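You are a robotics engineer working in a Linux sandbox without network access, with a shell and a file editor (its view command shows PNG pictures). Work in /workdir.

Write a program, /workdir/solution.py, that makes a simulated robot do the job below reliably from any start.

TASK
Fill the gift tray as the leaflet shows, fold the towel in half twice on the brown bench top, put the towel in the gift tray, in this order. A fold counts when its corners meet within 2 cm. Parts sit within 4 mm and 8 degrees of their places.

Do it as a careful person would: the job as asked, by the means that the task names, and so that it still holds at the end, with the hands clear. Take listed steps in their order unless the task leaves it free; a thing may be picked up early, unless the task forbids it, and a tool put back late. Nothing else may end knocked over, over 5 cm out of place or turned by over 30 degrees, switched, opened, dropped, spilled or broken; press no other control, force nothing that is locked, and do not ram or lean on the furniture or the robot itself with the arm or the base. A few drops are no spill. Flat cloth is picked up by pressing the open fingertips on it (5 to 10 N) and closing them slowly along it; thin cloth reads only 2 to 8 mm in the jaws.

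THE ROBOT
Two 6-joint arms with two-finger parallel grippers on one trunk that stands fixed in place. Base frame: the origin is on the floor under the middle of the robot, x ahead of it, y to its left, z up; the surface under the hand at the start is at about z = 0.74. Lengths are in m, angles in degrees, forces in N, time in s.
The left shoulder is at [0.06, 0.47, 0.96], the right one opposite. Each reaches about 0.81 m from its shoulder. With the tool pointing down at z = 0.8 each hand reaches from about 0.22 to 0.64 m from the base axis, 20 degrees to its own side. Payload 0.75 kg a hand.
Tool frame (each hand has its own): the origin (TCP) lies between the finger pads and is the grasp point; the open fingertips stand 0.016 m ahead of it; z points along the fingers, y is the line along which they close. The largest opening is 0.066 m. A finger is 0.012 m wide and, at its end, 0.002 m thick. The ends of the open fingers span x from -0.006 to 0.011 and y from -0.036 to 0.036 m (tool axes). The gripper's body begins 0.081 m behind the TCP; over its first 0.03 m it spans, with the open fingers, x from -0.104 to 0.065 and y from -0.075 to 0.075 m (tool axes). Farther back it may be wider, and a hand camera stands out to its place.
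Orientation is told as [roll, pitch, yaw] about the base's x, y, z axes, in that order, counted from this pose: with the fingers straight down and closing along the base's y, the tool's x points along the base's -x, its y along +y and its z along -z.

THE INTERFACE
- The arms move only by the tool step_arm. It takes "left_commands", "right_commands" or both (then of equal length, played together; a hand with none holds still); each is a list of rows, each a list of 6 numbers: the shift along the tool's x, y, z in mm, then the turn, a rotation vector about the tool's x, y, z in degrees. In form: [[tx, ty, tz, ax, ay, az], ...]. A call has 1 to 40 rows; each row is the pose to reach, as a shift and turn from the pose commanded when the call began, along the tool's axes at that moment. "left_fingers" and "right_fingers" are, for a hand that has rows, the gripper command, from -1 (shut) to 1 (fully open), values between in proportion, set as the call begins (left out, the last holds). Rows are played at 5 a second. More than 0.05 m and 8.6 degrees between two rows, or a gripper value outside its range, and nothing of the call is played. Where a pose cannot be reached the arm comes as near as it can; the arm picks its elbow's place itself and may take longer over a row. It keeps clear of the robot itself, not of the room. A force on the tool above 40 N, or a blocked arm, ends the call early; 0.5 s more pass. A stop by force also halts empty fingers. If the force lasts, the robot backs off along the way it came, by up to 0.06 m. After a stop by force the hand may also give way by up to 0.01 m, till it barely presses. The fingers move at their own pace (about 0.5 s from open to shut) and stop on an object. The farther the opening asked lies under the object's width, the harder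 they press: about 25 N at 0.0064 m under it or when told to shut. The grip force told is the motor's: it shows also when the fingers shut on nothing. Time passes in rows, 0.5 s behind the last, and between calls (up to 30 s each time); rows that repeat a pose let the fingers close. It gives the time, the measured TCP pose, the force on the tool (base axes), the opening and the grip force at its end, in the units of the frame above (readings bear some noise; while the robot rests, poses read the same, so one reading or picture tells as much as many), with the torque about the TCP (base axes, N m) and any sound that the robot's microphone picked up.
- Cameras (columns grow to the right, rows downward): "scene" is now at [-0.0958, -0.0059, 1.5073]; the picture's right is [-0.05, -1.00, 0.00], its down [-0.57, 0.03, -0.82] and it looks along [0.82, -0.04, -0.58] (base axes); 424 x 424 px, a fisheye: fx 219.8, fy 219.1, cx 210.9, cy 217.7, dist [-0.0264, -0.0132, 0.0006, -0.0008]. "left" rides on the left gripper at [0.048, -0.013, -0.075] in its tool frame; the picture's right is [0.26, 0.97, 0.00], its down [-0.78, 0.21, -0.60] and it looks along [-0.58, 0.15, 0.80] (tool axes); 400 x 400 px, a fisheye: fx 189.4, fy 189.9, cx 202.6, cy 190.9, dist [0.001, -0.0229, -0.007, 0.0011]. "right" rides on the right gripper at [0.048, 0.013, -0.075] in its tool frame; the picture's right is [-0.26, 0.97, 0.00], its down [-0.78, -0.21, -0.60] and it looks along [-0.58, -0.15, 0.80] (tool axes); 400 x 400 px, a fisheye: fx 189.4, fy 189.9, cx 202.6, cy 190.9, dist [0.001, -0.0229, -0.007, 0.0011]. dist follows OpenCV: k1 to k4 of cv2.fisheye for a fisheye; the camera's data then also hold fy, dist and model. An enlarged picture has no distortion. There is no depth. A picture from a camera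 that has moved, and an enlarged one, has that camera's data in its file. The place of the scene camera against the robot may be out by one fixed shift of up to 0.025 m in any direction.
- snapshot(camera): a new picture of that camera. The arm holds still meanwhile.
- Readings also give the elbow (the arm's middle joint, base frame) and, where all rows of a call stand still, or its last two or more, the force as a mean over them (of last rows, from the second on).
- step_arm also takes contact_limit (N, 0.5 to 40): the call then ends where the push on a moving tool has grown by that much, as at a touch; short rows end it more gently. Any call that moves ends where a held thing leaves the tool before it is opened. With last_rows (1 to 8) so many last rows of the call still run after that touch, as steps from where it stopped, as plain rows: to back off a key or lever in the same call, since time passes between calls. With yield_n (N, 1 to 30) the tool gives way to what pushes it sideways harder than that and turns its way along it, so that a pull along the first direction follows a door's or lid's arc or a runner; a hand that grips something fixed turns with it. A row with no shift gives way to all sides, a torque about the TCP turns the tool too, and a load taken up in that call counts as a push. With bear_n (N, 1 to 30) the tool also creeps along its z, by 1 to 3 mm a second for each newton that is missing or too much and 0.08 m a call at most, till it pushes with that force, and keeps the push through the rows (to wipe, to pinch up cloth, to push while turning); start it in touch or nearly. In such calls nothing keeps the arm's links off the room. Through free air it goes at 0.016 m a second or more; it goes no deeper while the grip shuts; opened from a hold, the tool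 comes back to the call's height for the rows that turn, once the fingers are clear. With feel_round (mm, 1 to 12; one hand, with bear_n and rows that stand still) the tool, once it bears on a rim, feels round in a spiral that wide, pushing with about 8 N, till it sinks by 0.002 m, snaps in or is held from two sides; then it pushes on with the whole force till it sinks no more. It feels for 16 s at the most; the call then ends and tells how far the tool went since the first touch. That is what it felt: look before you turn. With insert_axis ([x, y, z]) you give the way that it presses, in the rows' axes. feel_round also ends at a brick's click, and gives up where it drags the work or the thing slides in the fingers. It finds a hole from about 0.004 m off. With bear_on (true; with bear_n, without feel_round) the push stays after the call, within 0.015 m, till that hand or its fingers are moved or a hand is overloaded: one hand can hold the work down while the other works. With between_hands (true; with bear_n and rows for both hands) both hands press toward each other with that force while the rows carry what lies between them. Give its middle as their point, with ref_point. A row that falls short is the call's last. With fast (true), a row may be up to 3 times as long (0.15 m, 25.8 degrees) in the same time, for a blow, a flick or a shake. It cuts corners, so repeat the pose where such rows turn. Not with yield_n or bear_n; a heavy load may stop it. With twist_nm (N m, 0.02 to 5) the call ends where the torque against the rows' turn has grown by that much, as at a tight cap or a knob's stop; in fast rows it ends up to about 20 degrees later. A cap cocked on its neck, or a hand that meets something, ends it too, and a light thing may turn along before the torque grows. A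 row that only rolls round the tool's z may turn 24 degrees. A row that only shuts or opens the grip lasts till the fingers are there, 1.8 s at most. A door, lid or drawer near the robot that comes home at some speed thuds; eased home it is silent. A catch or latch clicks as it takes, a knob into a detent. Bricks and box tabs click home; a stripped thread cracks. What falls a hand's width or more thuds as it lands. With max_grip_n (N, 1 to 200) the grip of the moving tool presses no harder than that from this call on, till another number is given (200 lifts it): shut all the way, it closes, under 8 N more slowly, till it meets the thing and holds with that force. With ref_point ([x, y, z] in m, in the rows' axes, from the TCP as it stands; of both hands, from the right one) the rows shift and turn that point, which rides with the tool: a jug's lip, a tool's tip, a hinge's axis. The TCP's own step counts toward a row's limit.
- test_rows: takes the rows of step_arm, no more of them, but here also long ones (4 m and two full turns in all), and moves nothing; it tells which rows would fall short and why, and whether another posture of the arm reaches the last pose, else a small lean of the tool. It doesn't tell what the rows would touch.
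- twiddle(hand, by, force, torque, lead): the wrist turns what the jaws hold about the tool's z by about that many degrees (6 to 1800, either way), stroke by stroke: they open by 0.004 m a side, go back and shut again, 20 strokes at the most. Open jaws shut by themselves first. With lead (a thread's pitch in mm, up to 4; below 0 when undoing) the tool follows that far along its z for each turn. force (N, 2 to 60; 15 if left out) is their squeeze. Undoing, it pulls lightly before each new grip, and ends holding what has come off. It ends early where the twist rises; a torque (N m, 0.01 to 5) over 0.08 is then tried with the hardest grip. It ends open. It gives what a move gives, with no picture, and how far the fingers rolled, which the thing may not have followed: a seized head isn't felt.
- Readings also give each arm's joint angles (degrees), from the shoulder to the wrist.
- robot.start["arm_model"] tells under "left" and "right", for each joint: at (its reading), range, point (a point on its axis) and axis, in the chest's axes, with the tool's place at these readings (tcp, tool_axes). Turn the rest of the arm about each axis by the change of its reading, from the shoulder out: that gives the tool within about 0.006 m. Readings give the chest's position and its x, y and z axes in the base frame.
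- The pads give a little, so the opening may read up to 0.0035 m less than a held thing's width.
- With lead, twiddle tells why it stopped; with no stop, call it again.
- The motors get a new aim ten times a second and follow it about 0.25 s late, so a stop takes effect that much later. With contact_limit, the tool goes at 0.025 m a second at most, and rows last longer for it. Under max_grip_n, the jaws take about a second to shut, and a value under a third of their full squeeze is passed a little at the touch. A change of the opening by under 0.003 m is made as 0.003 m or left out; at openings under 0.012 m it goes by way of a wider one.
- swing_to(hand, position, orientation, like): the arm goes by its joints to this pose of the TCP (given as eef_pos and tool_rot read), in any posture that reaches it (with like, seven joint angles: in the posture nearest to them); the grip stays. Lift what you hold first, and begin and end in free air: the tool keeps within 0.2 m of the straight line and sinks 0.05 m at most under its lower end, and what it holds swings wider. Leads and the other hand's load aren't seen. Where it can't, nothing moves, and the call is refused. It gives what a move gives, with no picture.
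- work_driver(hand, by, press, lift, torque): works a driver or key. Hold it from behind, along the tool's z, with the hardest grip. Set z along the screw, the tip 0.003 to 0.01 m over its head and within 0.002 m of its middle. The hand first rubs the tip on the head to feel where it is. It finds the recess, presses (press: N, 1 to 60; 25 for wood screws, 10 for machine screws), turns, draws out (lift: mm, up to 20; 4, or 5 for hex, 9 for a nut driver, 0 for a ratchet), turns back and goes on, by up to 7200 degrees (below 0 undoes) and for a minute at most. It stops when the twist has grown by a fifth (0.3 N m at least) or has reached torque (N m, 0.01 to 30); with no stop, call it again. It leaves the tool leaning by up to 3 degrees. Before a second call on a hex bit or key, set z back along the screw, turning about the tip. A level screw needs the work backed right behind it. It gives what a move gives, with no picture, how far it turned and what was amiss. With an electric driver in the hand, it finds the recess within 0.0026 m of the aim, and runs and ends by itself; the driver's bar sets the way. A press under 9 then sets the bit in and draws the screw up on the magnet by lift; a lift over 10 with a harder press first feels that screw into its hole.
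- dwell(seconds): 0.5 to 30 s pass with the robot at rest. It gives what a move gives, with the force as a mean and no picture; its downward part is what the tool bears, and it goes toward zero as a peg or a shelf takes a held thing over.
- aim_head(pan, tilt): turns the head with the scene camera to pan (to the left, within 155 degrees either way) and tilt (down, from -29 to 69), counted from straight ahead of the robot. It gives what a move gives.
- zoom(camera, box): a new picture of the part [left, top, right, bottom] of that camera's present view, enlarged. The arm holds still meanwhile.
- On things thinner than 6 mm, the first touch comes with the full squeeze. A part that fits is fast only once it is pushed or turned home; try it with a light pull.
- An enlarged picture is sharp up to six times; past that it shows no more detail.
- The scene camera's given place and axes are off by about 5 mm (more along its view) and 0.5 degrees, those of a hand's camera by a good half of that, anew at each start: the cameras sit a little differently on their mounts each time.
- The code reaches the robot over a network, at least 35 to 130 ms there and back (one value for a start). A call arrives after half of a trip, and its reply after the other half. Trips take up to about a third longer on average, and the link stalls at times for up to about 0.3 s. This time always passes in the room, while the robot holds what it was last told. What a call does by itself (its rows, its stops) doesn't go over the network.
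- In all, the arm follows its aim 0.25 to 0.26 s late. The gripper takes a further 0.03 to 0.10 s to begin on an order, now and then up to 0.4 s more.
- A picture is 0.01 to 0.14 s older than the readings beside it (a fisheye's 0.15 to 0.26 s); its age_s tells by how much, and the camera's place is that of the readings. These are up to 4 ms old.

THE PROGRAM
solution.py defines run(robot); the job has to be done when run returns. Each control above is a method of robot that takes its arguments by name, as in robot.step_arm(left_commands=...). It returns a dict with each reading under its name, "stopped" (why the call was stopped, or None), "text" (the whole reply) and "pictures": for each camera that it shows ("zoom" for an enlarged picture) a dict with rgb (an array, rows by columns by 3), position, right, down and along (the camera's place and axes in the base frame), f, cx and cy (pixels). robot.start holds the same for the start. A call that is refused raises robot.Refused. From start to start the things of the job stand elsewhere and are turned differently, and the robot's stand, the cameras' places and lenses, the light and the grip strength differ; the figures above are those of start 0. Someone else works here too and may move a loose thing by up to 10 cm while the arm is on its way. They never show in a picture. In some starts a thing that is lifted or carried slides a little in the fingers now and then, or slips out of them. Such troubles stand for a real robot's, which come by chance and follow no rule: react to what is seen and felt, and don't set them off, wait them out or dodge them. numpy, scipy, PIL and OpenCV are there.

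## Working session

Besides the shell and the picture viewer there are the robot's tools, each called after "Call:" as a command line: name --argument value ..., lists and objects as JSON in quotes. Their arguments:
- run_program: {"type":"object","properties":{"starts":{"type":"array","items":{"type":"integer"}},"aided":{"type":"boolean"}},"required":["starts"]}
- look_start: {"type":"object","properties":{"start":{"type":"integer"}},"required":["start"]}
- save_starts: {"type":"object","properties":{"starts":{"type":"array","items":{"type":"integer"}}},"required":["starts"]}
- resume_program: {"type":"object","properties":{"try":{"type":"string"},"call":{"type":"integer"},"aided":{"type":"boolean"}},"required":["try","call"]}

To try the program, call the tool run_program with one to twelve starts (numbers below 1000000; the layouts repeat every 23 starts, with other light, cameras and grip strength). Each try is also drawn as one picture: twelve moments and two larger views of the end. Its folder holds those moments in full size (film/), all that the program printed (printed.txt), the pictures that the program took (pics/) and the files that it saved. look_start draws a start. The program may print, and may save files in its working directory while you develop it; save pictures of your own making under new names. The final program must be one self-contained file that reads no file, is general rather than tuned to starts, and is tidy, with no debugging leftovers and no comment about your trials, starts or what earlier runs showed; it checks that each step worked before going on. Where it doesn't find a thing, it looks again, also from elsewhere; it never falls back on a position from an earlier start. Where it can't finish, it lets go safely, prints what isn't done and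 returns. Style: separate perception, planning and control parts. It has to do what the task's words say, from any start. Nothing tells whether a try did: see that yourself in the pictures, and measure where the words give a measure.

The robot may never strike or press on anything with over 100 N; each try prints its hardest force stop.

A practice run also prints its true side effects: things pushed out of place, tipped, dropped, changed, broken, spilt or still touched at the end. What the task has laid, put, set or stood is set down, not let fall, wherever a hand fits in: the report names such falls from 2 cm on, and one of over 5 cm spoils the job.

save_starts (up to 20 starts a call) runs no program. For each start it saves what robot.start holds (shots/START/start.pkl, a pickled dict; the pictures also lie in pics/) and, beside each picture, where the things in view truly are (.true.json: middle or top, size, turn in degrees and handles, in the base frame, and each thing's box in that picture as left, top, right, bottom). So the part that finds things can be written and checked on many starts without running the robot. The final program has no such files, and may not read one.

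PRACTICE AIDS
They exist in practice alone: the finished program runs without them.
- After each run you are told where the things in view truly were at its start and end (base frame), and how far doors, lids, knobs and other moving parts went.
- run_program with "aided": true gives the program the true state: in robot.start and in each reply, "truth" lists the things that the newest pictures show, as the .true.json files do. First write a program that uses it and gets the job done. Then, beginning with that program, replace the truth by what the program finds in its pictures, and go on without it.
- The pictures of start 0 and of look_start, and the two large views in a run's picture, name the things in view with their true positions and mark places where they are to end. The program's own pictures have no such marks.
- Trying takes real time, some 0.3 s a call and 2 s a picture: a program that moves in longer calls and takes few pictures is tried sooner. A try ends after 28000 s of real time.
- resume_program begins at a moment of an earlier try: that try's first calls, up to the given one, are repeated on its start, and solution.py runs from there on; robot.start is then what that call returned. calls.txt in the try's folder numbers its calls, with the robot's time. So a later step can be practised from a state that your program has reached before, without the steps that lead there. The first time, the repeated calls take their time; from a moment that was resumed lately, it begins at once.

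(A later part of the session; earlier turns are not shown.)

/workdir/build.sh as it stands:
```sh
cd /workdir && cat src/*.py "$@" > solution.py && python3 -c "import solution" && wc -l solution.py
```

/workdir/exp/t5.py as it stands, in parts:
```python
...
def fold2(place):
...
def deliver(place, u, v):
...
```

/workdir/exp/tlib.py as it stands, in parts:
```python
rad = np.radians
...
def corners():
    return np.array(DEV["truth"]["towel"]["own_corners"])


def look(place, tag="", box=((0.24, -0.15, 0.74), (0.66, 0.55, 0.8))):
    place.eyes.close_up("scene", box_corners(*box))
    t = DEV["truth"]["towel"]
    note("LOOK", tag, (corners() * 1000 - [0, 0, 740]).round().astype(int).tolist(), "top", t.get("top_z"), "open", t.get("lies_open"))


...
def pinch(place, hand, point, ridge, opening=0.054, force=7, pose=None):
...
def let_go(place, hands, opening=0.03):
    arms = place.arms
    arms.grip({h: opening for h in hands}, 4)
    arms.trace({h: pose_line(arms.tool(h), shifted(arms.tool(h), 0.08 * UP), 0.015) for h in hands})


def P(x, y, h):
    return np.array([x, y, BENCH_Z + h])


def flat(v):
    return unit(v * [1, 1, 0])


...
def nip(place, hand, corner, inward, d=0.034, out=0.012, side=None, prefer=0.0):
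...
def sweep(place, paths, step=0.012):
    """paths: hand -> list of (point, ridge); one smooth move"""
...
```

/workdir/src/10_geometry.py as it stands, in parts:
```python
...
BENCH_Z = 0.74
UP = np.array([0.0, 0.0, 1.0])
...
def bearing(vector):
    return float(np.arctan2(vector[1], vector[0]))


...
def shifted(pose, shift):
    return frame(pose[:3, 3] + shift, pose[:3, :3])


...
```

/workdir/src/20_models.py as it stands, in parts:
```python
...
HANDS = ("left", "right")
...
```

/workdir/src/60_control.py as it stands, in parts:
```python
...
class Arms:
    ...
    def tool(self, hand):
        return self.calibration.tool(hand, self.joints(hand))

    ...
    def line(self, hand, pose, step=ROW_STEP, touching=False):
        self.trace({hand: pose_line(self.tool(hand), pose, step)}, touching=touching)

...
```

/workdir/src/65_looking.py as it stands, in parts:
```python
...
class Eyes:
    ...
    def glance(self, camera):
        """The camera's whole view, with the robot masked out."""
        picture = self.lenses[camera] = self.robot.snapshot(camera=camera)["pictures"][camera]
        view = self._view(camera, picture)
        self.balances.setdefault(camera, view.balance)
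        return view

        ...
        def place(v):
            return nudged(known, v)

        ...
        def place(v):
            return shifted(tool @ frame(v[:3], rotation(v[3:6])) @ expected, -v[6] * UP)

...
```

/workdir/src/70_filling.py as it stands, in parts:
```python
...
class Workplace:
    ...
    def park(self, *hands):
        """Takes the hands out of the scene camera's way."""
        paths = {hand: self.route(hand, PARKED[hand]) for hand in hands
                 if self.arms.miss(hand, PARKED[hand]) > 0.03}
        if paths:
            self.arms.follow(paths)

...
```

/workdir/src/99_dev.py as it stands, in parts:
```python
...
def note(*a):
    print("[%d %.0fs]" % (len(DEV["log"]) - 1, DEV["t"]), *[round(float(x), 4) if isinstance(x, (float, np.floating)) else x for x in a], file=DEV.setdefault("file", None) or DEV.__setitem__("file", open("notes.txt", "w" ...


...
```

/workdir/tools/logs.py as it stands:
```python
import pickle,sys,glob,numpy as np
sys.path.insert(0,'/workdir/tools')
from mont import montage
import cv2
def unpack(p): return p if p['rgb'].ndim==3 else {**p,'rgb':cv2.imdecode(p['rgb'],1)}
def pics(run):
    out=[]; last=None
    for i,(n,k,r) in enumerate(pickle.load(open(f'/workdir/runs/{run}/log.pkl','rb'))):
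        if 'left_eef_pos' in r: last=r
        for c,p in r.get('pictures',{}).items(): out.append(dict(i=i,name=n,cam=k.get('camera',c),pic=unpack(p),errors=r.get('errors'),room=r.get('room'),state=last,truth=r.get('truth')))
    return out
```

```bash
cd /workdir; cat tools/mkres.py; cat tools/seq.py; cat tools/dev.py; cat src/30_perception.py
```

```text
# mkres.py run:call ... -> src/98_resume.py with the program's state at these calls
import sys,pickle,base64,zlib
exec(open('/workdir/tools/dev.py').read())
S={}
for a in sys.argv[1:]:
    run,call=a.split(':'); L=pickle.load(open(f'/workdir/runs/{run}/log.pkl','rb'))
    base=L[0][2].get('base')
    i=int(call)-(base['call'] if base else 0); r={}
    for e in L[:i+1]: r.update(e[2])
    mounts=base['mounts'] if base else {h:inverse(read_pose(L[0][2],h))@reported_pose(L[0][2]['pictures'][h]) for h in HANDS}
    if base: bal=base['balances']
    else: R=Replay(run); bal=R.bal
    S[(r['time_s'],tuple(r['left_eef_pos']))]=dict(errors=r['errors'],room=r['room'],mounts=mounts,balances=bal,call=int(call),command=r.get('command'),extra=r.get('extra'))
open('/workdir/src/98_resume.py','w').write('\n\nimport base64, pickle\nRESUME = pickle.loads(base64.b64decode(%r))\n'%base64.b64encode(pickle.dumps(S)).decode())
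print(list(S))
# seq.py run cam cols scale [first last]: montage of a run's pictures
import sys; sys.path.insert(0,'/workdir/tools')
from logs import *
run,cam,cols,size=sys.argv[1],sys.argv[2],int(sys.argv[3]),int(sys.argv[4])
sel=[int(x) for x in sys.argv[5].split(',')] if len(sys.argv)>5 and ',' in sys.argv[5] else None
a,b=(int(sys.argv[5]),int(sys.argv[6])) if len(sys.argv)>6 else (0,9999)
ims=[]
for p in pics(run):
    kind='zoom' if p['name']=='zoom' else 'snap'
    if (sel and p['i'] in sel) or (not sel and a<=p['i']<=b and p['i']>4*(a==0) and (cam=='all' or cam==kind or cam==p['cam'] or cam=='hands' and p['cam']!='scene')):
        im=p['pic']['rgb'][...,::-1].astype(np.float32); im=np.clip(im*min(3,105/np.median(im[100:300,100:300])),0,255).astype(np.uint8)
        im=cv2.resize(im,(size,size*im.shape[0]//im.shape[1]),interpolation=cv2.INTER_AREA if size<im.shape[1] else cv2.INTER_CUBIC); cv2.putText(im,str(p['i']),(3,16),0,0.6,(0,255,255),2); ims.append(im)
montage(ims,'/workdir/view/a.png',cols)
import glob,sys,pickle,time,json
sys.path.insert(0,'/workdir/tools')
exec(''.join(open(f).read() for f in sorted(glob.glob('/workdir/src/*.py'))))
del print
def note(*a): print("    ",*[round(float(x),4) if isinstance(x,(float,np.floating)) else x for x in a])
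from logs import pics
from mont import montage
np.set_printoptions(precision=1,suppress=True,linewidth=170)
NAMED={p.name:p for p in (*PARTS,LEAFLET)}; NAMED['tray']=TRAY
def true_pose(truth,name):
    for t in truth:
        if t['name']==name and 'centre' in t: return frame(t['centre'][:2]+[t['foot_top_z'][0]],about_z(np.radians(t['yaw'])))
def show(view,k=1.0,gain=110):
    im=np.clip(view.rgb[...,::-1]*gain*(0.5+0.5*view.open[...,None]),0,255).astype(np.uint8); return cv2.resize(im,None,fx=k,fy=k,interpolation=cv2.INTER_CUBIC)
def dot(im,u,k,col,r=14):
    if np.all(np.abs(u)<3000): cv2.circle(im,tuple((((np.asarray(u)+.5)*k-.5)*16).astype(int)),r,col,-1,cv2.LINE_AA,4)
def draw(view,items,k=1.0,im=None):
    if im is None: im=show(view,k)
    for model,pose in items:
        e=model.edges(apply(inverse(pose),view.eye)); sc=min(2,np.sqrt(view.focal[0]/190))
        for u in view.project(apply(pose,e.points)): dot(im,u,k,(255,0,255))
        P,px,n,_=match_edges(view,model,pose,2.5*sc); u=view.project(apply(pose,P)) if len(P) else []
        for a,b,c in zip(u,px,n):
            dot(im,a,k,(0,255,0) if abs((a-b)@c)<.9*sc else (255,255,0))
    return im
class Replay:
    """Rebuilds the program's state at a picture of a logged run."""
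    def __init__(s,run):
        s.P=pics(run); s.start={**s.P[0]['state'],'pictures':{p['cam']:p['pic'] for p in s.P[:3]}}; s.Refused=Exception; s.place=Workplace(s)
        s.bal={}
        for p in s.P[3:]:
            if p['name']=='snapshot' and p['cam'] not in s.bal: s.at(p['i']); s.bal[p['cam']]=s.place.eyes.balances[p['cam']]=s.view.balance
    def at(s,i):
        p=s.p=[p for p in s.P if p['i']==i][0]; pl=s.place
        pl.calibration.errors=p['errors']; pl.arms.readings=p['state']; pl.room.poses={NAMED[k]:v for k,v in p['room'].items() if k in NAMED}
        s.view=pl.eyes._view(p['cam'],p['pic']); s.truth={t['name']:t for t in p['truth'] or []}
        return s.view
    def true(s,part):
        t=s.truth[getattr(part,'name','gift tray')]; return frame(np.array(t['centre'])-part.middle,about_z(np.radians(t['yaw'])))


# ======================================================================================
# Perception: pictures, colours and model fitting
# ======================================================================================

BENCH_COLOUR = np.array([1.22, 1.0, 0.78], np.float32)
BENCH_SPOTS = np.array(list(itertools.product(np.arange(0.30, 0.74, 0.01),
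                                              np.arange(-0.48, 0.53, 0.01), [BENCH_Z])))

# colour: (hue, its full and its vanishing tolerance, where its saturation begins and is full)
HUES = {"red": (0, 10, 17, 0.30, 0.45), "yellow": (42, 13, 20, 0.46, 0.58),
        "green": (125, 30, 50, 0.15, 0.30), "purple": (270, 14, 22, 0.25, 0.40),
        "orange": (34, 14, 20, 0.52, 0.68), "pink": (312, 20, 28, 0.10, 0.22),
        "blue": (193, 22, 40, 0.12, 0.30), "brown": (28, 12, 20, 0.14, 0.22),
        "cream": (45, 12, 20, 0.18, 0.30)}


def sample(image, points):
    points = np.asarray(points, np.float32)
    return cv2.remap(image, points[..., 0], points[..., 1], cv2.INTER_LINEAR,
                     borderMode=cv2.BORDER_CONSTANT)


def running_mean(profiles, offset):
    """The mean over a short stretch that lies `offset` steps further along each profile."""
    size = abs(offset) + 3
    kernel = np.zeros((1, 2 * size + 1), np.float32)
    kernel[0, size + offset - 2:size + offset + 3] = 0.2
    return cv2.filter2D(profiles, -1, kernel, borderType=cv2.BORDER_REPLICATE)


def disc(radius):
    return cv2.getStructuringElement(cv2.MORPH_ELLIPSE, (2 * int(radius) + 1,) * 2)


def reported_pose(picture):
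    axes = np.array([picture["right"], picture["down"], picture["along"]], float).T
    return frame(picture["position"], Rotation.from_matrix(axes).as_matrix())


class View:
    """A picture with its lens and the believed pose of its camera. The bench has brightness 1."""

    def __init__(self, picture, pose, balance=None):
        self.pose, self.reported = pose, reported_pose(picture)
        self.focal = np.array([picture["f"], picture.get("fy", picture["f"])], float)
        self.centre = np.array([picture["cx"], picture["cy"]], float)
        self.lens = np.array(picture["dist"]) if picture.get("model") == "fisheye" else None
        raw = cv2.GaussianBlur(np.asarray(picture["rgb"], np.float32), (0, 0), 0.7)
        self.size = np.array(raw.shape[1::-1])
        self.open = np.ones(raw.shape[:2], np.float32)
        if self.lens is not None:
            rows, columns = np.indices(raw.shape[:2])
            self.open[np.hypot(columns - self.centre[0], rows - self.centre[1])
                      > 0.96 * self.focal[0]] = 0.0
        self.balance = self._bench_colour(raw, balance)
        self.rgb = raw * (BENCH_COLOUR / self.balance)
        self.light = cv2.GaussianBlur((np.asarray(picture["rgb"], np.float32)
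                                       * (BENCH_COLOUR / self.balance)) ** 2.2, (0, 0), 0.7)
        self._colours = {}

    def _bench_colour(self, raw, known):
        at = self.project(BENCH_SPOTS)[None]
        seen = sample(raw, at)[0][sample(self.open, at)[0] > 0.99]
        r, g, b = (seen + 1.0).T
        seen = seen[(g > 35) & (r > 0.98 * g) & (r < 1.45 * g) & (b > 0.62 * g) & (b < 0.93 * g)]
        if len(seen) > (10 if known is None else 150):
            measured = np.median(seen, axis=0)
            return measured if known is None else known * measured[1] / known[1]
        return BENCH_COLOUR * float(np.median(raw)) if known is None else known

    @property
    def eye(self):
        return self.pose[:3, 3]

    def pixels(self, local):
        """Pixels of points given in the camera's frame; those behind it land far outside."""
        flat, depth = local[..., :2], local[..., 2:]
        if self.lens is None:
            return self.centre + self.focal * flat / np.maximum(depth, 1e-4)
        radius = np.maximum(np.linalg.norm(flat, axis=-1, keepdims=True), 1e-9)
        angle = np.arctan2(radius, depth)
        bend = 1.0 + np.polyval([*self.lens[::-1], 0.0], np.minimum(angle, 1.2) ** 2)
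        return self.centre + self.focal * flat / radius * angle * bend

    def project(self, points):
        return self.pixels(apply(inverse(self.pose), points))

    def rays(self, pixels):
        flat = (np.asarray(pixels, float) - self.centre) / self.focal
        if self.lens is None:
            local = np.concatenate([flat, np.ones_like(flat[..., :1])], -1)
        else:
            bent = angle = np.maximum(np.linalg.norm(flat, axis=-1, keepdims=True), 1e-9)
            for _ in range(6):
                angle = bent / (1.0 + np.polyval([*self.lens[::-1], 0.0], angle ** 2))
            local = np.concatenate([flat / bent * np.sin(angle), np.cos(angle)], -1)
        return unit(local) @ self.pose[:3, :3].T

    def on_level(self, pixels, z):
        """Where the pixels' rays meet the level plane at height z."""
        rays = self.rays(pixels)
        return self.eye + rays * (z - self.eye[2]) / np.minimum(rays[..., 2:], -1e-3)

    def colour(self, name):
        """For each pixel, from 0 to 1, how well it has the named colour."""
        if name not in self._colours:
            hue, saturation, value = cv2.split(cv2.cvtColor(self.rgb, cv2.COLOR_RGB2HSV))
            if name == "white":
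                match = ramp(saturation, 0.27, 0.17) * ramp(value, 0.45, 0.7)
            elif name == "paper":
                match = ramp(saturation, 0.27, 0.17) * ramp(value, 1.5, 2.0)
            elif name == "black":
                match = ramp(value, 0.80, 0.55) * ramp(value * saturation, 0.22, 0.12)
            else:
                middle, near, far, faint, full = HUES[name]
                match = (ramp(np.abs(wrap(hue - middle, 360.0)), far, near)
                         * ramp(saturation, faint, full) * ramp(value, 0.15, 0.3))
            self._colours[name] = match.astype(np.float32)
        return self._colours[name]

    def cover(self, pieces, margin=0):
        """The mask of convex pieces, given as points in the base frame."""
        mask = np.zeros(self.open.shape, np.uint8)
        for piece in pieces:
            local = apply(inverse(self.pose), piece)
            if self.lens is not None and len(piece) < 20:
                local = np.vstack([local, *((a + b) / 2 for a, b in
                                            itertools.combinations(local, 2))])
            local = local[unit(local)[:, 2] > 0.1]
            if len(local) > 2:
                cv2.fillConvexPoly(mask, cv2.convexHull(np.int32(self.pixels(local) * 4)), 1,
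                                   shift=2)
        return (cv2.dilate(mask, disc(margin)) if margin >= 1 else mask) > 0

    def without(self, pieces, angle):
        """This view with the pieces masked out, by a margin of `angle` radians."""
        other = copy.copy(self)
        other.open = self.open * ~self.cover(pieces, angle * self.focal[0])
        return other


@dataclass
class Fit:
    """A model's pose as fitted to pictures."""
    pose: np.ndarray
    values: np.ndarray
    information: np.ndarray
    matched: int
    expected: int

    @property
    def support(self):
        return self.matched / max(self.expected, 1)


def placed(model, pose):
    return [apply(pose, piece) for piece in model.pieces]


def search_pose(view, model, place, spread, seed=0):
    """Coarse alignment by colour: the values for `place` whose patches agree best."""
    rng = np.random.default_rng(seed)
    to_camera = inverse(view.pose)
    middle = np.zeros(len(spread))
    patches = model.patches(apply(inverse(place(middle)), view.eye))
    maps = {name: cv2.GaussianBlur((view.colour(name) - 0.4) * view.open, (0, 0), 1.2)
            for name, _, _ in patches}
    scatter = np.eye(len(spread))
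    for count in (400, 200, 120, 120):
        trials = np.vstack([middle, middle + rng.normal(size=(count, len(spread))) @ scatter])
        poses = np.array([to_camera @ place(trial * spread) for trial in trials])
        score = -0.004 * np.sum(trials ** 2, axis=1)
        total = sum(np.abs(weights).sum() for _, _, weights in patches)
        for name, points, weights in patches:
            local = points @ poses[:, :3, :3].transpose(0, 2, 1) + poses[:, None, :3, 3]
            score = score + 4 * sample(maps[name], view.pixels(local)) @ weights / total
        best = trials[np.argsort(-score)[:max(12, count // 14)]]
        middle = best[0]
        scatter = np.linalg.cholesky(np.cov(best.T) + 0.003 * np.eye(len(spread))).T
    return middle * spread


def match_edges(view, model, pose, reach):
    """Looks across each modelled edge for the real one, up to `reach` pixels away.

    Returns the matched model points, the pixels found, the normals, and how many were in sight.
    """
    edges = model.edges(apply(inverse(pose), view.eye))
    at, ahead, inside = (view.project(apply(pose, edges.points + 1e-4 * step))
                         for step in (0.0, edges.along, edges.inward))
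    normal = unit((ahead - at)[:, ::-1] * [-1.0, 1.0])
    normal *= np.sign(np.sum(normal * (inside - at), axis=1))[:, None]
    seen = sample(view.open, at[None])[0] > 0.99 if len(at) else np.zeros(0, bool)
    if not seen.any():
        return edges.points[seen], at[seen], normal[seen], 0
    edges, at, normal = edges.subset(seen), at[seen], normal[seen]
    steps = np.arange(-reach - 4.0, reach + 4.01, 0.5)
    lines = at[:, None] + steps[:, None] * normal[:, None]
    strength = cv2.GaussianBlur(model.contrast(view, lines, edges.kind).astype(np.float32),
                                (7, 1), 1.2)
    before, here, after = strength[:, :-2], strength[:, 1:-1], strength[:, 2:]
    peak = (here >= before) & (here > after) & (here > 0.02) & (np.abs(steps[1:-1]) <= reach)
    peak &= sample(view.open, lines[:, 1:-1]) > 0.99
    merit = np.sqrt(np.maximum(here, 0.0)) * peak * np.exp(-0.6 * (steps[1:-1] / reach) ** 2)
    found = peak.any(1)
    rows, best = np.flatnonzero(found), np.argmax(merit, axis=1)[found]
    a, b, c = before[rows, best], here[rows, best], after[rows, best]
    offset = steps[best + 1] + 0.25 * (a - c) / np.minimum(a - 2 * b + c, -1e-9)
    return edges.points[found], at[found] + offset[:, None] * normal[found], normal[found], len(at)


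def fit_pose(views, model, place, spread, start=None, reaches=(8, 5, 3, 2.5)):
    """Fits the values of `place` (a function that gives a pose) to the model's edges.

    The values are expected near 0, within `spread`. `reaches` are pixels of a hand's fisheye.
    """
    spread = np.asarray(spread, float)
    values = np.zeros(len(spread)) if start is None else np.array(start, float)
    scales = [min(2.0, np.sqrt(view.focal[0] / 190.0)) for view in views]
    information, errors, expected = np.zeros((len(spread),) * 2), np.zeros(0), 0
    for reach in reaches:
        matches = [match_edges(view, model, place(values), reach * scale)
                   for view, scale in zip(views, scales)]
        expected = sum(match[3] for match in matches)

        def misses(trial):
            pose = place(trial)
            return np.concatenate([
                np.sum((view.project(apply(pose, points)) - pixels) * normals, axis=1) / scale
                for view, scale, (points, pixels, normals, _) in zip(views, scales, matches)])

        errors = misses(values)
        slopes = np.array([(misses(values + step) - errors) / 1e-3
                           for step in np.diag(spread) * 1e-3]).T
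        change = np.zeros(len(spread))
        for softness in (reach / 2, reach / 3, reach / 4, reach / 5, reach / 5):
            weights = 1.0 / (1.0 + ((errors + slopes @ change) / softness) ** 2) / (1 + softness) ** 2
            information = slopes.T @ (slopes * weights[:, None])
            change = -np.linalg.solve(information + np.eye(len(spread)),
                                      slopes.T @ (weights * errors) + values / spread)
        values = values + change * spread
        errors = errors + slopes @ change
    return Fit(place(values), values, information / np.outer(spread, spread),
               int(np.sum(np.abs(errors) < 0.9)), expected)


def shows_colour(view, part, pose):
    """Whether the view has the part's colour where the part would be at this pose."""
    cover = view.cover(placed(part, pose)) & (view.open > 0)
    return cover.sum() > 20 and view.colour(part.colour)[cover].mean() > 0.3


def blobs(view, colour):
    """The patches of a colour as (area, middle pixel), largest first."""
    mask = np.uint8(view.colour(colour) * view.open > 0.5)
    mask = cv2.morphologyEx(cv2.morphologyEx(mask, cv2.MORPH_CLOSE, disc(1)),
                            cv2.MORPH_OPEN, disc(1 + view.focal[0] // 500))
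    _, _, stats, middles = cv2.connectedComponentsWithStats(mask)
    return sorted(zip(stats[1:, cv2.CC_STAT_AREA], middles[1:]), key=lambda blob: -blob[0])


def standing_at(pose):
    """A `place` that slides and turns a pose on the bench."""
    return lambda v: nudged(pose, [v[0], v[1], 0.0, 0.0, 0.0, v[2]])


def swaying(pose, eye):
    """A `place` that moves a pose as an error of the camera at `eye` would."""
    relative = shifted(pose, -eye)
    return lambda v: frame(eye + v[:3], rotation(v[3:])) @ relative


def spot_bench_edge(view):
    """The x from which on the bench top is in sight: floor and stand are darker."""
    xs = np.arange(0.15, 0.34, 0.004)
    grid = np.array([[(x, y, BENCH_Z) for y in np.arange(-0.4, 0.4, 0.02)] for x in xs])
    brightness = np.median(sample(view.rgb[..., 0], view.project(grid)), axis=1)
    return float(xs[np.argmax(np.gradient(brightness))])


def spot_tray(view):
    """The tray's rough pose from its colours, or None."""
    patches = blobs(view, "red")
    if not patches:
        return None
    middle = view.on_level(patches[0][1], BENCH_Z + 0.02) * [1.0, 1.0, 0.0] + BENCH_Z * UP
    best = None
    for yaw in np.radians(np.arange(0, 360, 45)):
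        place = standing_at(frame(middle - 0.02 * heading(yaw), about_z(yaw)))
        spread = np.array([0.025, 0.025, 0.3])
        fit = fit_pose([view], TRAY, place, spread, search_pose(view, TRAY, place, spread), (4, 3))
        if best is None or fit.matched > best.matched:
            best = fit
    return best.pose


def sight_tray(views, guess, shift, turn):
    """Fits the tray freely, for a camera that may be off by `shift` and `turn`; or None."""
    place = swaying(guess, views[0].eye)
    spread = np.repeat([shift, turn], 3)
    fit = fit_pose(views, TRAY, place, spread, reaches=(6, 4, 3, 2.5, 2.5))
    for seed in range(4):
        if fit.support > 0.82:
            break
        other = fit_pose(views, TRAY, place, spread,
                         search_pose(views[0], TRAY, place, spread, seed), (10, 8, 6, 4, 3, 2.5, 2.5))
        fit = max(fit, other, key=lambda each: each.matched)
    return fit if fit.support > 0.66 and fit.matched > 50 else None


def spot_leaflet(view):
    """The pose of the leaflet's sheet, or None."""
    spread = np.array([0.05, 0.08, 0.12])
    fits = []
    for y in np.arange(-0.45, 0.2, 0.15):
        place = standing_at(frame([0.72, y, BENCH_Z], about_y(LEAFLET.LEAN)))
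        fits.append(fit_pose([view], LEAFLET, place, spread,
                             search_pose(view, LEAFLET, place, spread), (6, 4, 3)))
    best = max(fits, key=lambda fit: fit.matched)
    return best.pose if best.support > 0.4 else None


def column_scores(view, part, spots):
    """How much the view looks as if the part stood at each spot, whatever its turn."""
    ahead = unit((spots - view.eye) * [1.0, 1.0, 0.0])
    axes = np.stack([ahead, np.cross(UP, ahead), np.broadcast_to(UP, ahead.shape)], 1)
    heights = np.linspace(0.08, 0.95, 5) * part.height
    core, beyond = 0.5 * part.half.min(), part.radius + 0.006
    inside = [(0.0, side * core, z) for z in heights for side in (-1, 1)]
    outside = [(0.0, side * beyond, z) for z in heights[::2] for side in (-1, 1)]
    outside += [(beyond, 0.0, part.height), (-beyond, 0.0, 0.0)] * 2
    colour = view.colour(part.colour) * view.open
    scores = np.zeros(len(spots))
    for at in range(0, len(spots), 20000):
        some = slice(at, at + 20000)
        seen = sample(colour, view.project(spots[some, None] + np.array(inside + outside)
                                           @ axes[some]))
        scores[some] = seen[:, :len(inside)].mean(1) - seen[:, len(inside):].mean(1)
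    return scores


def fit_standing(view, part, guess, turns=(0.0,)):
    """Fits a part that stands on the bench near `guess`, trying these turns."""
    spread = [0.01, 0.01, 1e-6 if part.round else 0.5]
    fits = [fit_pose([view], part, standing_at(guess), spread, [0.0, 0.0, turn], (5, 4, 3, 2.5, 2.5))
            for turn in (turns[:1] if part.round else turns)]
    return max(fits, key=lambda fit: fit.support)


def spot_standing(view, part, spots):
    """The best fit of a part standing at one of the spots, or None."""
    scores = column_scores(view, part, spots)
    best = None
    for _ in range(3):
        top = np.argmax(scores)
        if scores[top] < 0.3 or best is not None and best.support > 0.7:
            break
        fit = fit_standing(view, part, frame(spots[top]), np.radians(np.arange(-75, 90, 30)))
        if best is None or fit.support > best.support:
            best = fit
        scores[np.linalg.norm(spots - spots[top], axis=1) < 0.02] = 0.0
    return best if best is not None and best.support > 0.4 and best.matched > 20 else None
```

```bash
cd /workdir; python3 tools/mkres.py 010_start2:188 010_start3:229 010_start5:297 010_start7:213 019_start2:229
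cat > exp/t6.py <<'EOF'


def fold1(place):
    c = corners()
    u = flat(c[1] - c[2]); v = np.cross(u, UP)
    s = {"right": nip(place, "right", c[2], bearing(u - v), 0.038, prefer=0.0)}
    place.arms.line("right", shifted(place.arms.tool("right"), 0.03 * u), 0.01)
    look(place, "one")
    c = corners()
    s["left"] = nip(place, "left", c[1], bearing(-u - v), 0.038)
    look(place, "pinched")
    i = 0.023
    for part in ((0.25, 0.5), (0.7,), (0.85,), (1.0,)):
        c = corners()
        u = flat(c[0] - c[3]); v = np.cross(u, UP)
        paths = {}
        for h, k, sg in (("left", 0, -1), ("right", 3, 1)):
            end = c[k] + i * v + (i + 0.004) * sg * u
            end[2] = BENCH_Z
            span = 0.25 - 2 * i
            paths[h] = [(end + (1 - t) * span * v + 0.004 * (t < 1) * sg * u + UP * (0.012 + np.interp(t, [0, 0.25, 0.5, 0.7, 0.85, 1], [0, 0.06, 0.095, 0.075, 0.045, 0])),
                         bearing(sg * u - v) - sg * t * np.pi / 2 + s[h] * np.pi / 2) for t in part]
        sweep(place, paths)
        look(place, str(part))
    for hand in HANDS:
        place.eyes.glance(hand)
    let_go(place, HANDS, 0.02)
    place.park(*HANDS)
    look(place, "fold 1")


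def experiment(place):
    look(place, "start")
    fold1(place)
    deliver(place, *fold2(place))
EOF
sh build.sh exp/tlib.py exp/t5.py exp/t6.py
```

```text
[(337.5, (0.2749, 0.6204, 1.0614)), (431.6, (0.2724, 0.6219, 1.0633)), (501.7, (0.2756, 0.617, 1.0601)), (389.3, (0.2799, 0.6187, 1.0605)), (434.5, (0.2805, 0.6208, 1.0601))]
2245 solution.py
```

Call:
resume_program --try "019_start2" --call 229 --aided true

```text
start 2: the program ran to its end; ended at 579 s after 69 calls; force stops 0; side effects: hair towel is still touched; picture: runs/020_start2/film.png
truly, at the start (base frame, m): gift tray middle [0.449, -0.286, 0.76], turned 91.0 degrees; hair mask jar middle [0.4, -0.053, 0.765], turned 105.0 degrees; shampoo bar box middle [0.33, -0.08, 0.775], turned -94.0 degrees; hair oil bottle middle [0.508, -0.047, 0.785], turned -54.0 degrees; hair tie box middle [0.509, 0.024, 0.78], turned 73.0 degrees; hair mist bottle middle [0.579, -0.033, 0.789], turned -60.0 degrees; conditioner bottle middle [0.283, 0.023, 0.799], turned -172.0 degrees; towel middle [0.404, 0.303, 0.757], its own corners [[0.321, 0.422, 0.743], [0.415, 0.323, 0.743], [0.549, 0.191, 0.743], [0.3, 0.17, 0.743]], 36% lying open; brown bench top top [0.605, 0.02, 0.74], turned -90.0 degrees; gift tray top [0.449, -0.253, 0.744], turned 91.0 degrees
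truly, at the end (base frame, m): gift tray middle [0.451, -0.285, 0.76], turned 91.0 degrees; hair mask jar middle [0.575, -0.372, 0.769], turned 90.0 degrees; shampoo bar box middle [0.518, -0.372, 0.779], turned -89.0 degrees; hair oil bottle middle [0.47, -0.373, 0.789], turned -100.0 degrees; hair tie box middle [0.423, -0.374, 0.784], turned 91.0 degrees; hair mist bottle middle [0.378, -0.374, 0.793], turned -134.0 degrees; conditioner bottle middle [0.325, -0.375, 0.803], turned 144.0 degrees; towel middle [0.389, 0.097, 0.85], its own corners [[0.361, 0.093, 0.987], [0.375, 0.122, 0.915], [0.311, -0.007, 0.766], [0.324, -0.035, 0.748]], 21% lying open; brown bench top top [0.605, 0.02, 0.74], turned -90.0 degrees; gift tray top [0.451, -0.252, 0.744], turned 91.0 degrees
```

```bash
cd /workdir; grep -v sink runs/020_start2/notes.txt; python3 tools/seq.py 020_start2 all 5 380
```

```text
[5 435s] LOOK start [[302, 467, 6], [555, 464, 4], [548, -34, 3], [296, -21, 8]] top 0.748 open 1.0
[11 454s] pinched right reach 12.4766 tilt 35.1988 width 0.0032 [1.4 0.8 1.3] [-0.3  7.6  2.2]
[14 457s] LOOK one [[307, 452, 5], [562, 446, 4], [548, 1, 16], [323, -41, 8]] top 0.768 open 0.96
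[20 473s] pinched left reach 24.8654 tilt 10.7628 width 0.004 [-1.9  0.8  0.1] [ 0.9 -1.   0.9]
[22 474s] LOOK pinched [[327, 457, 5], [552, 438, 20], [548, 2, 16], [323, -33, 8]] top 0.767 open 0.97
[23 480s] at [(27, 0.004, [453, 425, 105]), (10, 0.0032, [452, -5, 103])]
[24 480s] LOOK (0.25, 0.5) [[326, 457, 5], [454, 426, 115], [450, -3, 102], [323, -33, 8]] top 0.859 open 0.66
[25 483s] at [(40, 0.0036, [410, 424, 86]), (24, 0.0029, [410, -4, 85])]
[26 483s] LOOK (0.7,) [[326, 457, 5], [411, 425, 96], [409, -2, 83], [323, -33, 8]] top 0.84 open 0.57
[27 485s] at [(31, 0.0036, [380, 424, 56]), (25, 0.0029, [380, -2, 57])]
[28 485s] LOOK (0.85,) [[326, 457, 5], [382, 425, 66], [379, -1, 55], [323, -33, 8]] top 0.81 open 0.52
[29 488s] at [(27, 0.0036, [350, 429, 10]), (25, 0.0032, [351, -2, 18])]
[30 488s] LOOK (1.0,) [[322, 458, 6], [353, 429, 20], [350, -1, 17], [322, -33, 8]] top 0.772 open 0.49
[36 506s] LOOK fold 1 [[323, 455, 8], [349, 446, 25], [338, 4, 40], [324, -31, 8]] top 0.781 open 0.5
[42 520s] pinched left reach 29.9387 tilt 6.3999 width 0.0018 [-1.4  0.5  8.9] [-0.8  0.4  1.9]
[45 527s] at [(33, 0.0018, [388, 238, 221])]
[46 527s] LOOK (0.25, 0.5) [[375, 202, 184], [347, 265, 89], [337, 3, 40], [324, -31, 8]] top 0.969 open 0.31
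[47 531s] at [(44, 0.0018, [388, 148, 167])]
[48 531s] LOOK (0.7,) [[379, 111, 131], [359, 147, 28], [337, 3, 40], [324, -31, 8]] top 0.915 open 0.31
[49 533s] at [(30, 0.0018, [389, 82, 102])]
[50 533s] LOOK (0.85,) [[382, 69, 42], [372, 106, 13], [336, 2, 39], [324, -31, 8]] top 0.85 open 0.31
[51 537s] at [(22, 0.0018, [391, 18, 18])]
[52 537s] LOOK (1.0,) [[376, 62, 13], [373, 105, 13], [333, 0, 39], [324, -32, 8]] top 0.799 open 0.28
[58 550s] LOOK fold 2 [[377, 64, 14], [372, 107, 13], [331, 3, 38], [327, -31, 8]] top 0.793 open 0.29
[65 570s] pinched right reach 8.4667 tilt 30.2409 width 0.0104 [ 1.9  0.6 10.7] [0.8 5.9 8.1]
[68 579s] at [(10, 0.0094, [411, 128, 290])]
[69 579s] LOOK hanging [[360, 92, 247], [375, 122, 175], [311, -7, 26], [324, -35, 8]] top 1.047 open 0.21
[69 579s] real 581.4386 cpu 1.7616
```

View /workdir/view/a.png

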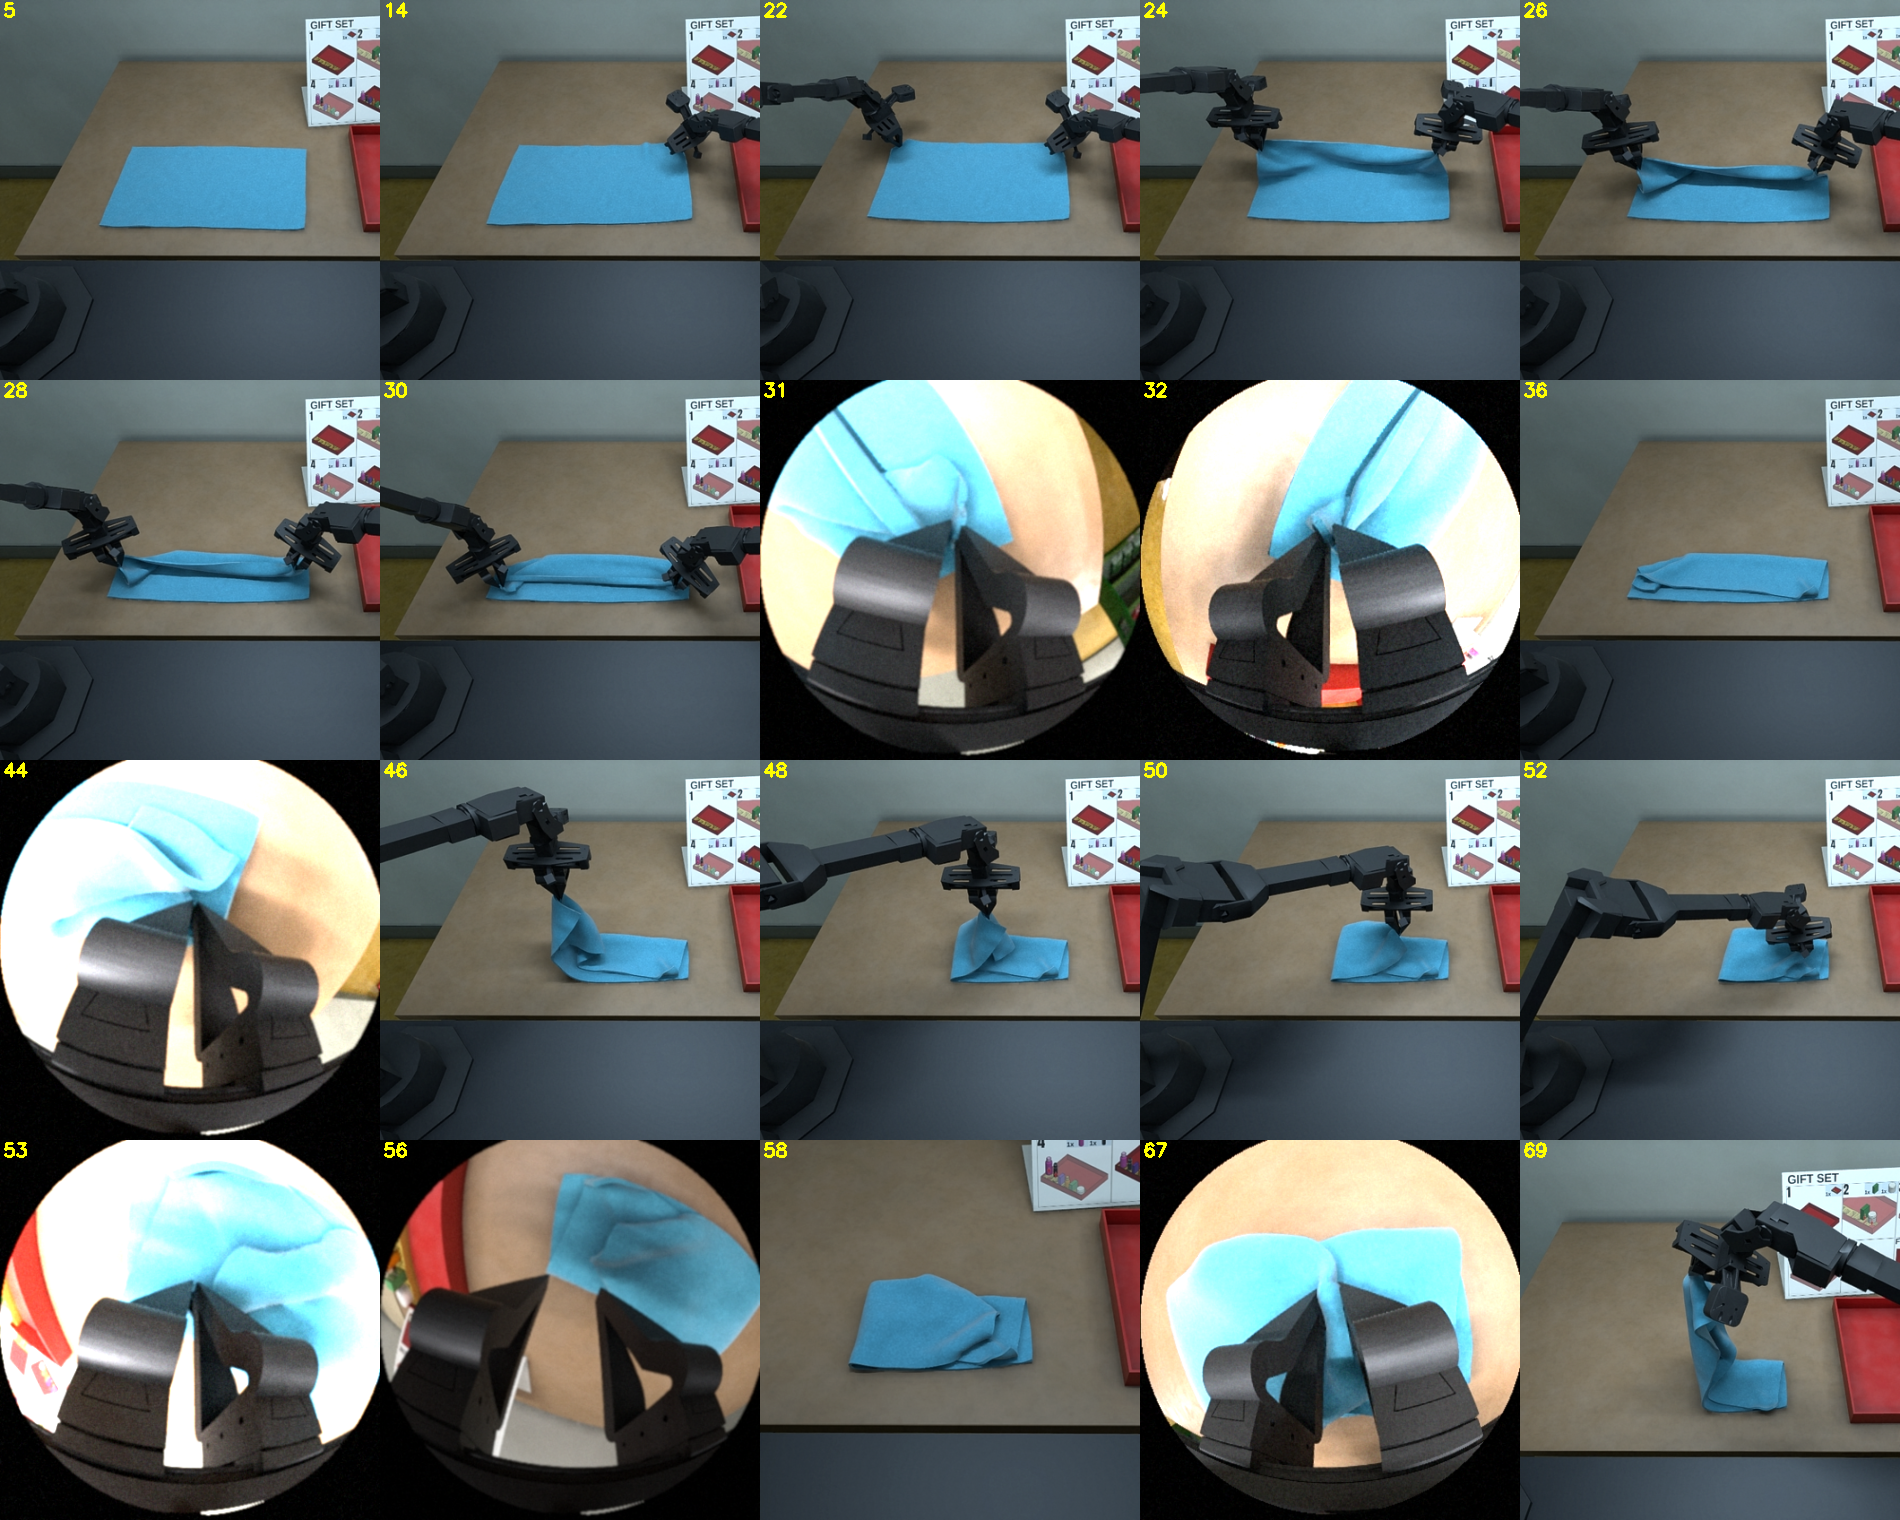

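```bash
cd /workdir; cat > exp/t7.py <<'EOF'


def gaps(tag):
    c = corners()
    note("GAPS", tag, "c2-c1", (c[1] - c[0]) * 1000, "c3-c4", (c[2] - c[3]) * 1000, "c1-c4", (c[0] - c[3]) * 1000, "c2-c3", (c[1] - c[2]) * 1000)


def fold1(place):
    c = corners()
    u = flat(c[1] - c[2] + c[0] - c[3]); v = np.cross(u, UP)
    pr, pl = (c[2] + c[3]) / 2 + 0.016 * u, (c[0] + c[1]) / 2 - 0.016 * u
    pr[2] = pl[2] = BENCH_Z + 0.003
    pinch(place, "right", pr, bearing(u), 0.06)
    look(place, "one")
    pinch(place, "left", pl, bearing(-u), 0.06)
    look(place, "pinched")
    half = np.linalg.norm(pl - pr) / 2 - 0.001
    y = (pl + pr)[1] / 2

    def go(*way):
        sweep(place, {"left": [(P(x, y + half, h), rad(-90)) for x, h in way], "right": [(P(x, y - half, h), rad(90)) for x, h in way]})

    go((pl[0], 0.06), (pl[0], 0.12), (0.31, 0.12))
    look(place, "hanging", ((0.24, -0.15, 0.74), (0.66, 0.55, 0.9)))
    gaps("hanging")
    go((0.32, 0.1), (0.35, 0.085), (0.38, 0.05))
    look(place, "half")
    go((0.41, 0.02), (0.435, 0.008))
    look(place, "down")
    gaps("down")
    let_go(place, HANDS, 0.035)
    place.park(*HANDS)
    look(place, "fold 1")
    gaps("fold 1")


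def fold2(place):
    c = corners()
    u = flat(c[1] - c[2] + c[0] - c[3]); v = np.cross(u, UP)
    p = c.mean(0) + 0.06 * v
    p[2] = BENCH_Z + 0.006
    pinch(place, "left", p, bearing(v), 0.06)
    look(place, "pinched")

    def go(*way):
        sweep(place, {"left": [(P(p[0], y, h), 0.0) for y, h in way]})

    go((p[1], 0.1), (p[1], 0.25), (0.28, 0.25))
    look(place, "hanging", ((0.24, -0.05, 0.74), (0.55, 0.4, 1.05)))
    gaps("hanging")
    go((0.27, 0.225), (0.22, 0.2), (0.14, 0.12))
    look(place, "half", ((0.24, -0.05, 0.74), (0.55, 0.4, 0.9)))
    go((0.05, 0.03), (0.02, 0.012))
    look(place, "down", ((0.24, -0.05, 0.74), (0.55, 0.4, 0.9)))
    gaps("down")
    let_go(place, ["left"], 0.04)
    place.eyes.glance("left")
    place.park("left")
    look(place, "fold 2", ((0.24, -0.05, 0.74), (0.55, 0.3, 0.8)))
    gaps("fold 2")


def experiment(place):
    look(place, "start")
    fold1(place)
    fold2(place)
EOF
sh build.sh exp/tlib.py exp/t7.py
```

```text
2185 solution.py
```

Call:
resume_program --try "019_start2" --call 229 --aided true

```text
start 2: the program ran to its end; ended at 549 s after 50 calls; force stops 0; side effects: none; picture: runs/021_start2/film.png
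truly, at the start (base frame, m): gift tray middle [0.449, -0.286, 0.76], turned 91.0 degrees; hair mask jar middle [0.4, -0.053, 0.765], turned 105.0 degrees; shampoo bar box middle [0.33, -0.08, 0.775], turned -94.0 degrees; hair oil bottle middle [0.508, -0.047, 0.785], turned -54.0 degrees; hair tie box middle [0.509, 0.024, 0.78], turned 73.0 degrees; hair mist bottle middle [0.579, -0.033, 0.789], turned -60.0 degrees; conditioner bottle middle [0.283, 0.023, 0.799], turned -172.0 degrees; towel middle [0.404, 0.303, 0.757], its own corners [[0.321, 0.422, 0.743], [0.415, 0.323, 0.743], [0.549, 0.191, 0.743], [0.3, 0.17, 0.743]], 36% lying open; brown bench top top [0.605, 0.02, 0.74], turned -90.0 degrees; gift tray top [0.449, -0.253, 0.744], turned 91.0 degrees
truly, at the end (base frame, m): gift tray middle [0.451, -0.285, 0.76], turned 91.0 degrees; hair mask jar middle [0.575, -0.372, 0.769], turned 90.0 degrees; shampoo bar box middle [0.518, -0.372, 0.779], turned -89.0 degrees; hair oil bottle middle [0.47, -0.373, 0.789], turned -100.0 degrees; hair tie box middle [0.423, -0.374, 0.784], turned 91.0 degrees; hair mist bottle middle [0.378, -0.374, 0.793], turned -134.0 degrees; conditioner bottle middle [0.325, -0.375, 0.803], turned 144.0 degrees; towel middle [0.393, 0.12, 0.752], its own corners [[0.303, 0.244, 0.745], [0.333, 0.254, 0.743], [0.378, 0.244, 0.743], [0.352, 0.189, 0.743]], 31% lying open; brown bench top top [0.605, 0.02, 0.74], turned -90.0 degrees; gift tray top [0.451, -0.252, 0.744], turned 91.0 degrees; sun fluid box middle [0.535, -0.82, 0.789], turned -75.0 degrees; wide lock lid middle [0.45, -0.895, 0.757], turned -99.0 degrees
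```

```bash
cd /workdir; grep -v sink runs/021_start2/notes.txt; python3 tools/seq.py 021_start2 all 5 380
```

```text
[5 435s] LOOK start [[302, 467, 6], [555, 464, 4], [548, -34, 3], [296, -21, 8]] top 0.748 open 1.0
[11 454s] pinched right reach 18.3472 tilt 30.0 width 0.0043 [2.3 3.2 4.8] [3.8 6.2 5.2]
[13 456s] LOOK one [[302, 460, 5], [558, 454, 4], [514, -42, 3], [334, -28, 7]] top 0.767 open 0.94
[19 475s] pinched left reach 26.3978 tilt 0.0 width 0.0054 [0.5 0.9 1.5] [ 1.5 -0.1  1.5]
[21 476s] LOOK pinched [[334, 465, 5], [522, 458, 4], [515, -39, 3], [330, -26, 8]] top 0.771 open 0.84
[22 483s] at [(27, 0.0054, [311, 447, 119]), (20, 0.0043, [308, -11, 114])]
[23 483s] LOOK hanging [[319, 465, 25], [344, 459, 28], [341, -36, 25], [295, -20, 14]] top 0.879 open 0.21
[23 483s] GAPS hanging c2-c1 [25. -6.  3.] c3-c4 [ 46. -16.  11.] c1-c4 [ 24. 485.  11.] c2-c3 [  3. 495.   3.]
[24 487s] at [(27, 0.0054, [379, 449, 47]), (26, 0.0043, [377, -11, 46])]
[25 487s] LOOK half [[305, 462, 4], [327, 457, 3], [324, -37, 3], [296, -22, 7]] top 0.807 open 0.34
[26 490s] at [(27, 0.005, [434, 449, 6]), (19, 0.0043, [431, -6, 10])]
[27 490s] LOOK down [[339, 468, 9], [342, 461, 3], [346, -34, 3], [340, -24, 12]] top 0.769 open 0.45
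[27 490s] GAPS down c2-c1 [ 3. -7. -6.] c3-c4 [  6. -10.  -9.] c1-c4 [ -1. 492.  -3.] c2-c3 [ -4. 495.   0.]
[31 503s] LOOK fold 1 [[325, 463, 9], [328, 456, 3], [336, -33, 3], [331, -22, 13]] top 0.775 open 0.49
[31 503s] GAPS fold 1 c2-c1 [ 3. -7. -6.] c3-c4 [  5. -11. -10.] c1-c4 [ -6. 485.  -4.] c2-c3 [ -8. 489.   0.]
[37 519s] pinched left reach 32.6969 tilt 0.0 width 0.0058 [-1.6  1.6  4.2] [-0.4  0.9  4.5]
[39 521s] LOOK pinched [[327, 449, 9], [329, 442, 3], [340, -16, 3], [335, -5, 13]] top 0.782 open 0.46
[40 527s] at [(35, 0.005, [390, 281, 249])]
[41 527s] LOOK hanging [[306, 312, 32], [337, 281, 13], [375, 287, 7], [365, 259, 23]] top 1.008 open 0.07
[41 527s] GAPS hanging c2-c1 [ 31. -31. -19.] c3-c4 [ 10.  28. -16.] c1-c4 [-59.  53.   9.] c2-c3 [-38.  -6.   6.]
[42 532s] at [(39, 0.005, [390, 142, 118])]
[43 532s] LOOK half [[307, 303, 3], [337, 278, 3], [377, 278, 3], [355, 235, 3]] top 0.877 open 0.23
[44 536s] at [(22, 0.0047, [397, 21, 17])]
[45 536s] LOOK down [[304, 242, 4], [333, 252, 3], [378, 243, 3], [352, 187, 3]] top 0.783 open 0.31
[45 536s] GAPS down c2-c1 [29. 10. -1.] c3-c4 [26. 56.  0.] c1-c4 [-48.  55.   1.] c2-c3 [-45.   9.   0.]
[50 548s] LOOK fold 2 [[303, 244, 5], [333, 254, 3], [378, 244, 3], [352, 189, 3]] top 0.781 open 0.31
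[50 548s] GAPS fold 2 c2-c1 [30. 10. -2.] c3-c4 [26. 55.  0.] c1-c4 [-49.  55.   2.] c2-c3 [-45.  10.   0.]
[50 548s] real 458.5323 cpu 1.3304
```

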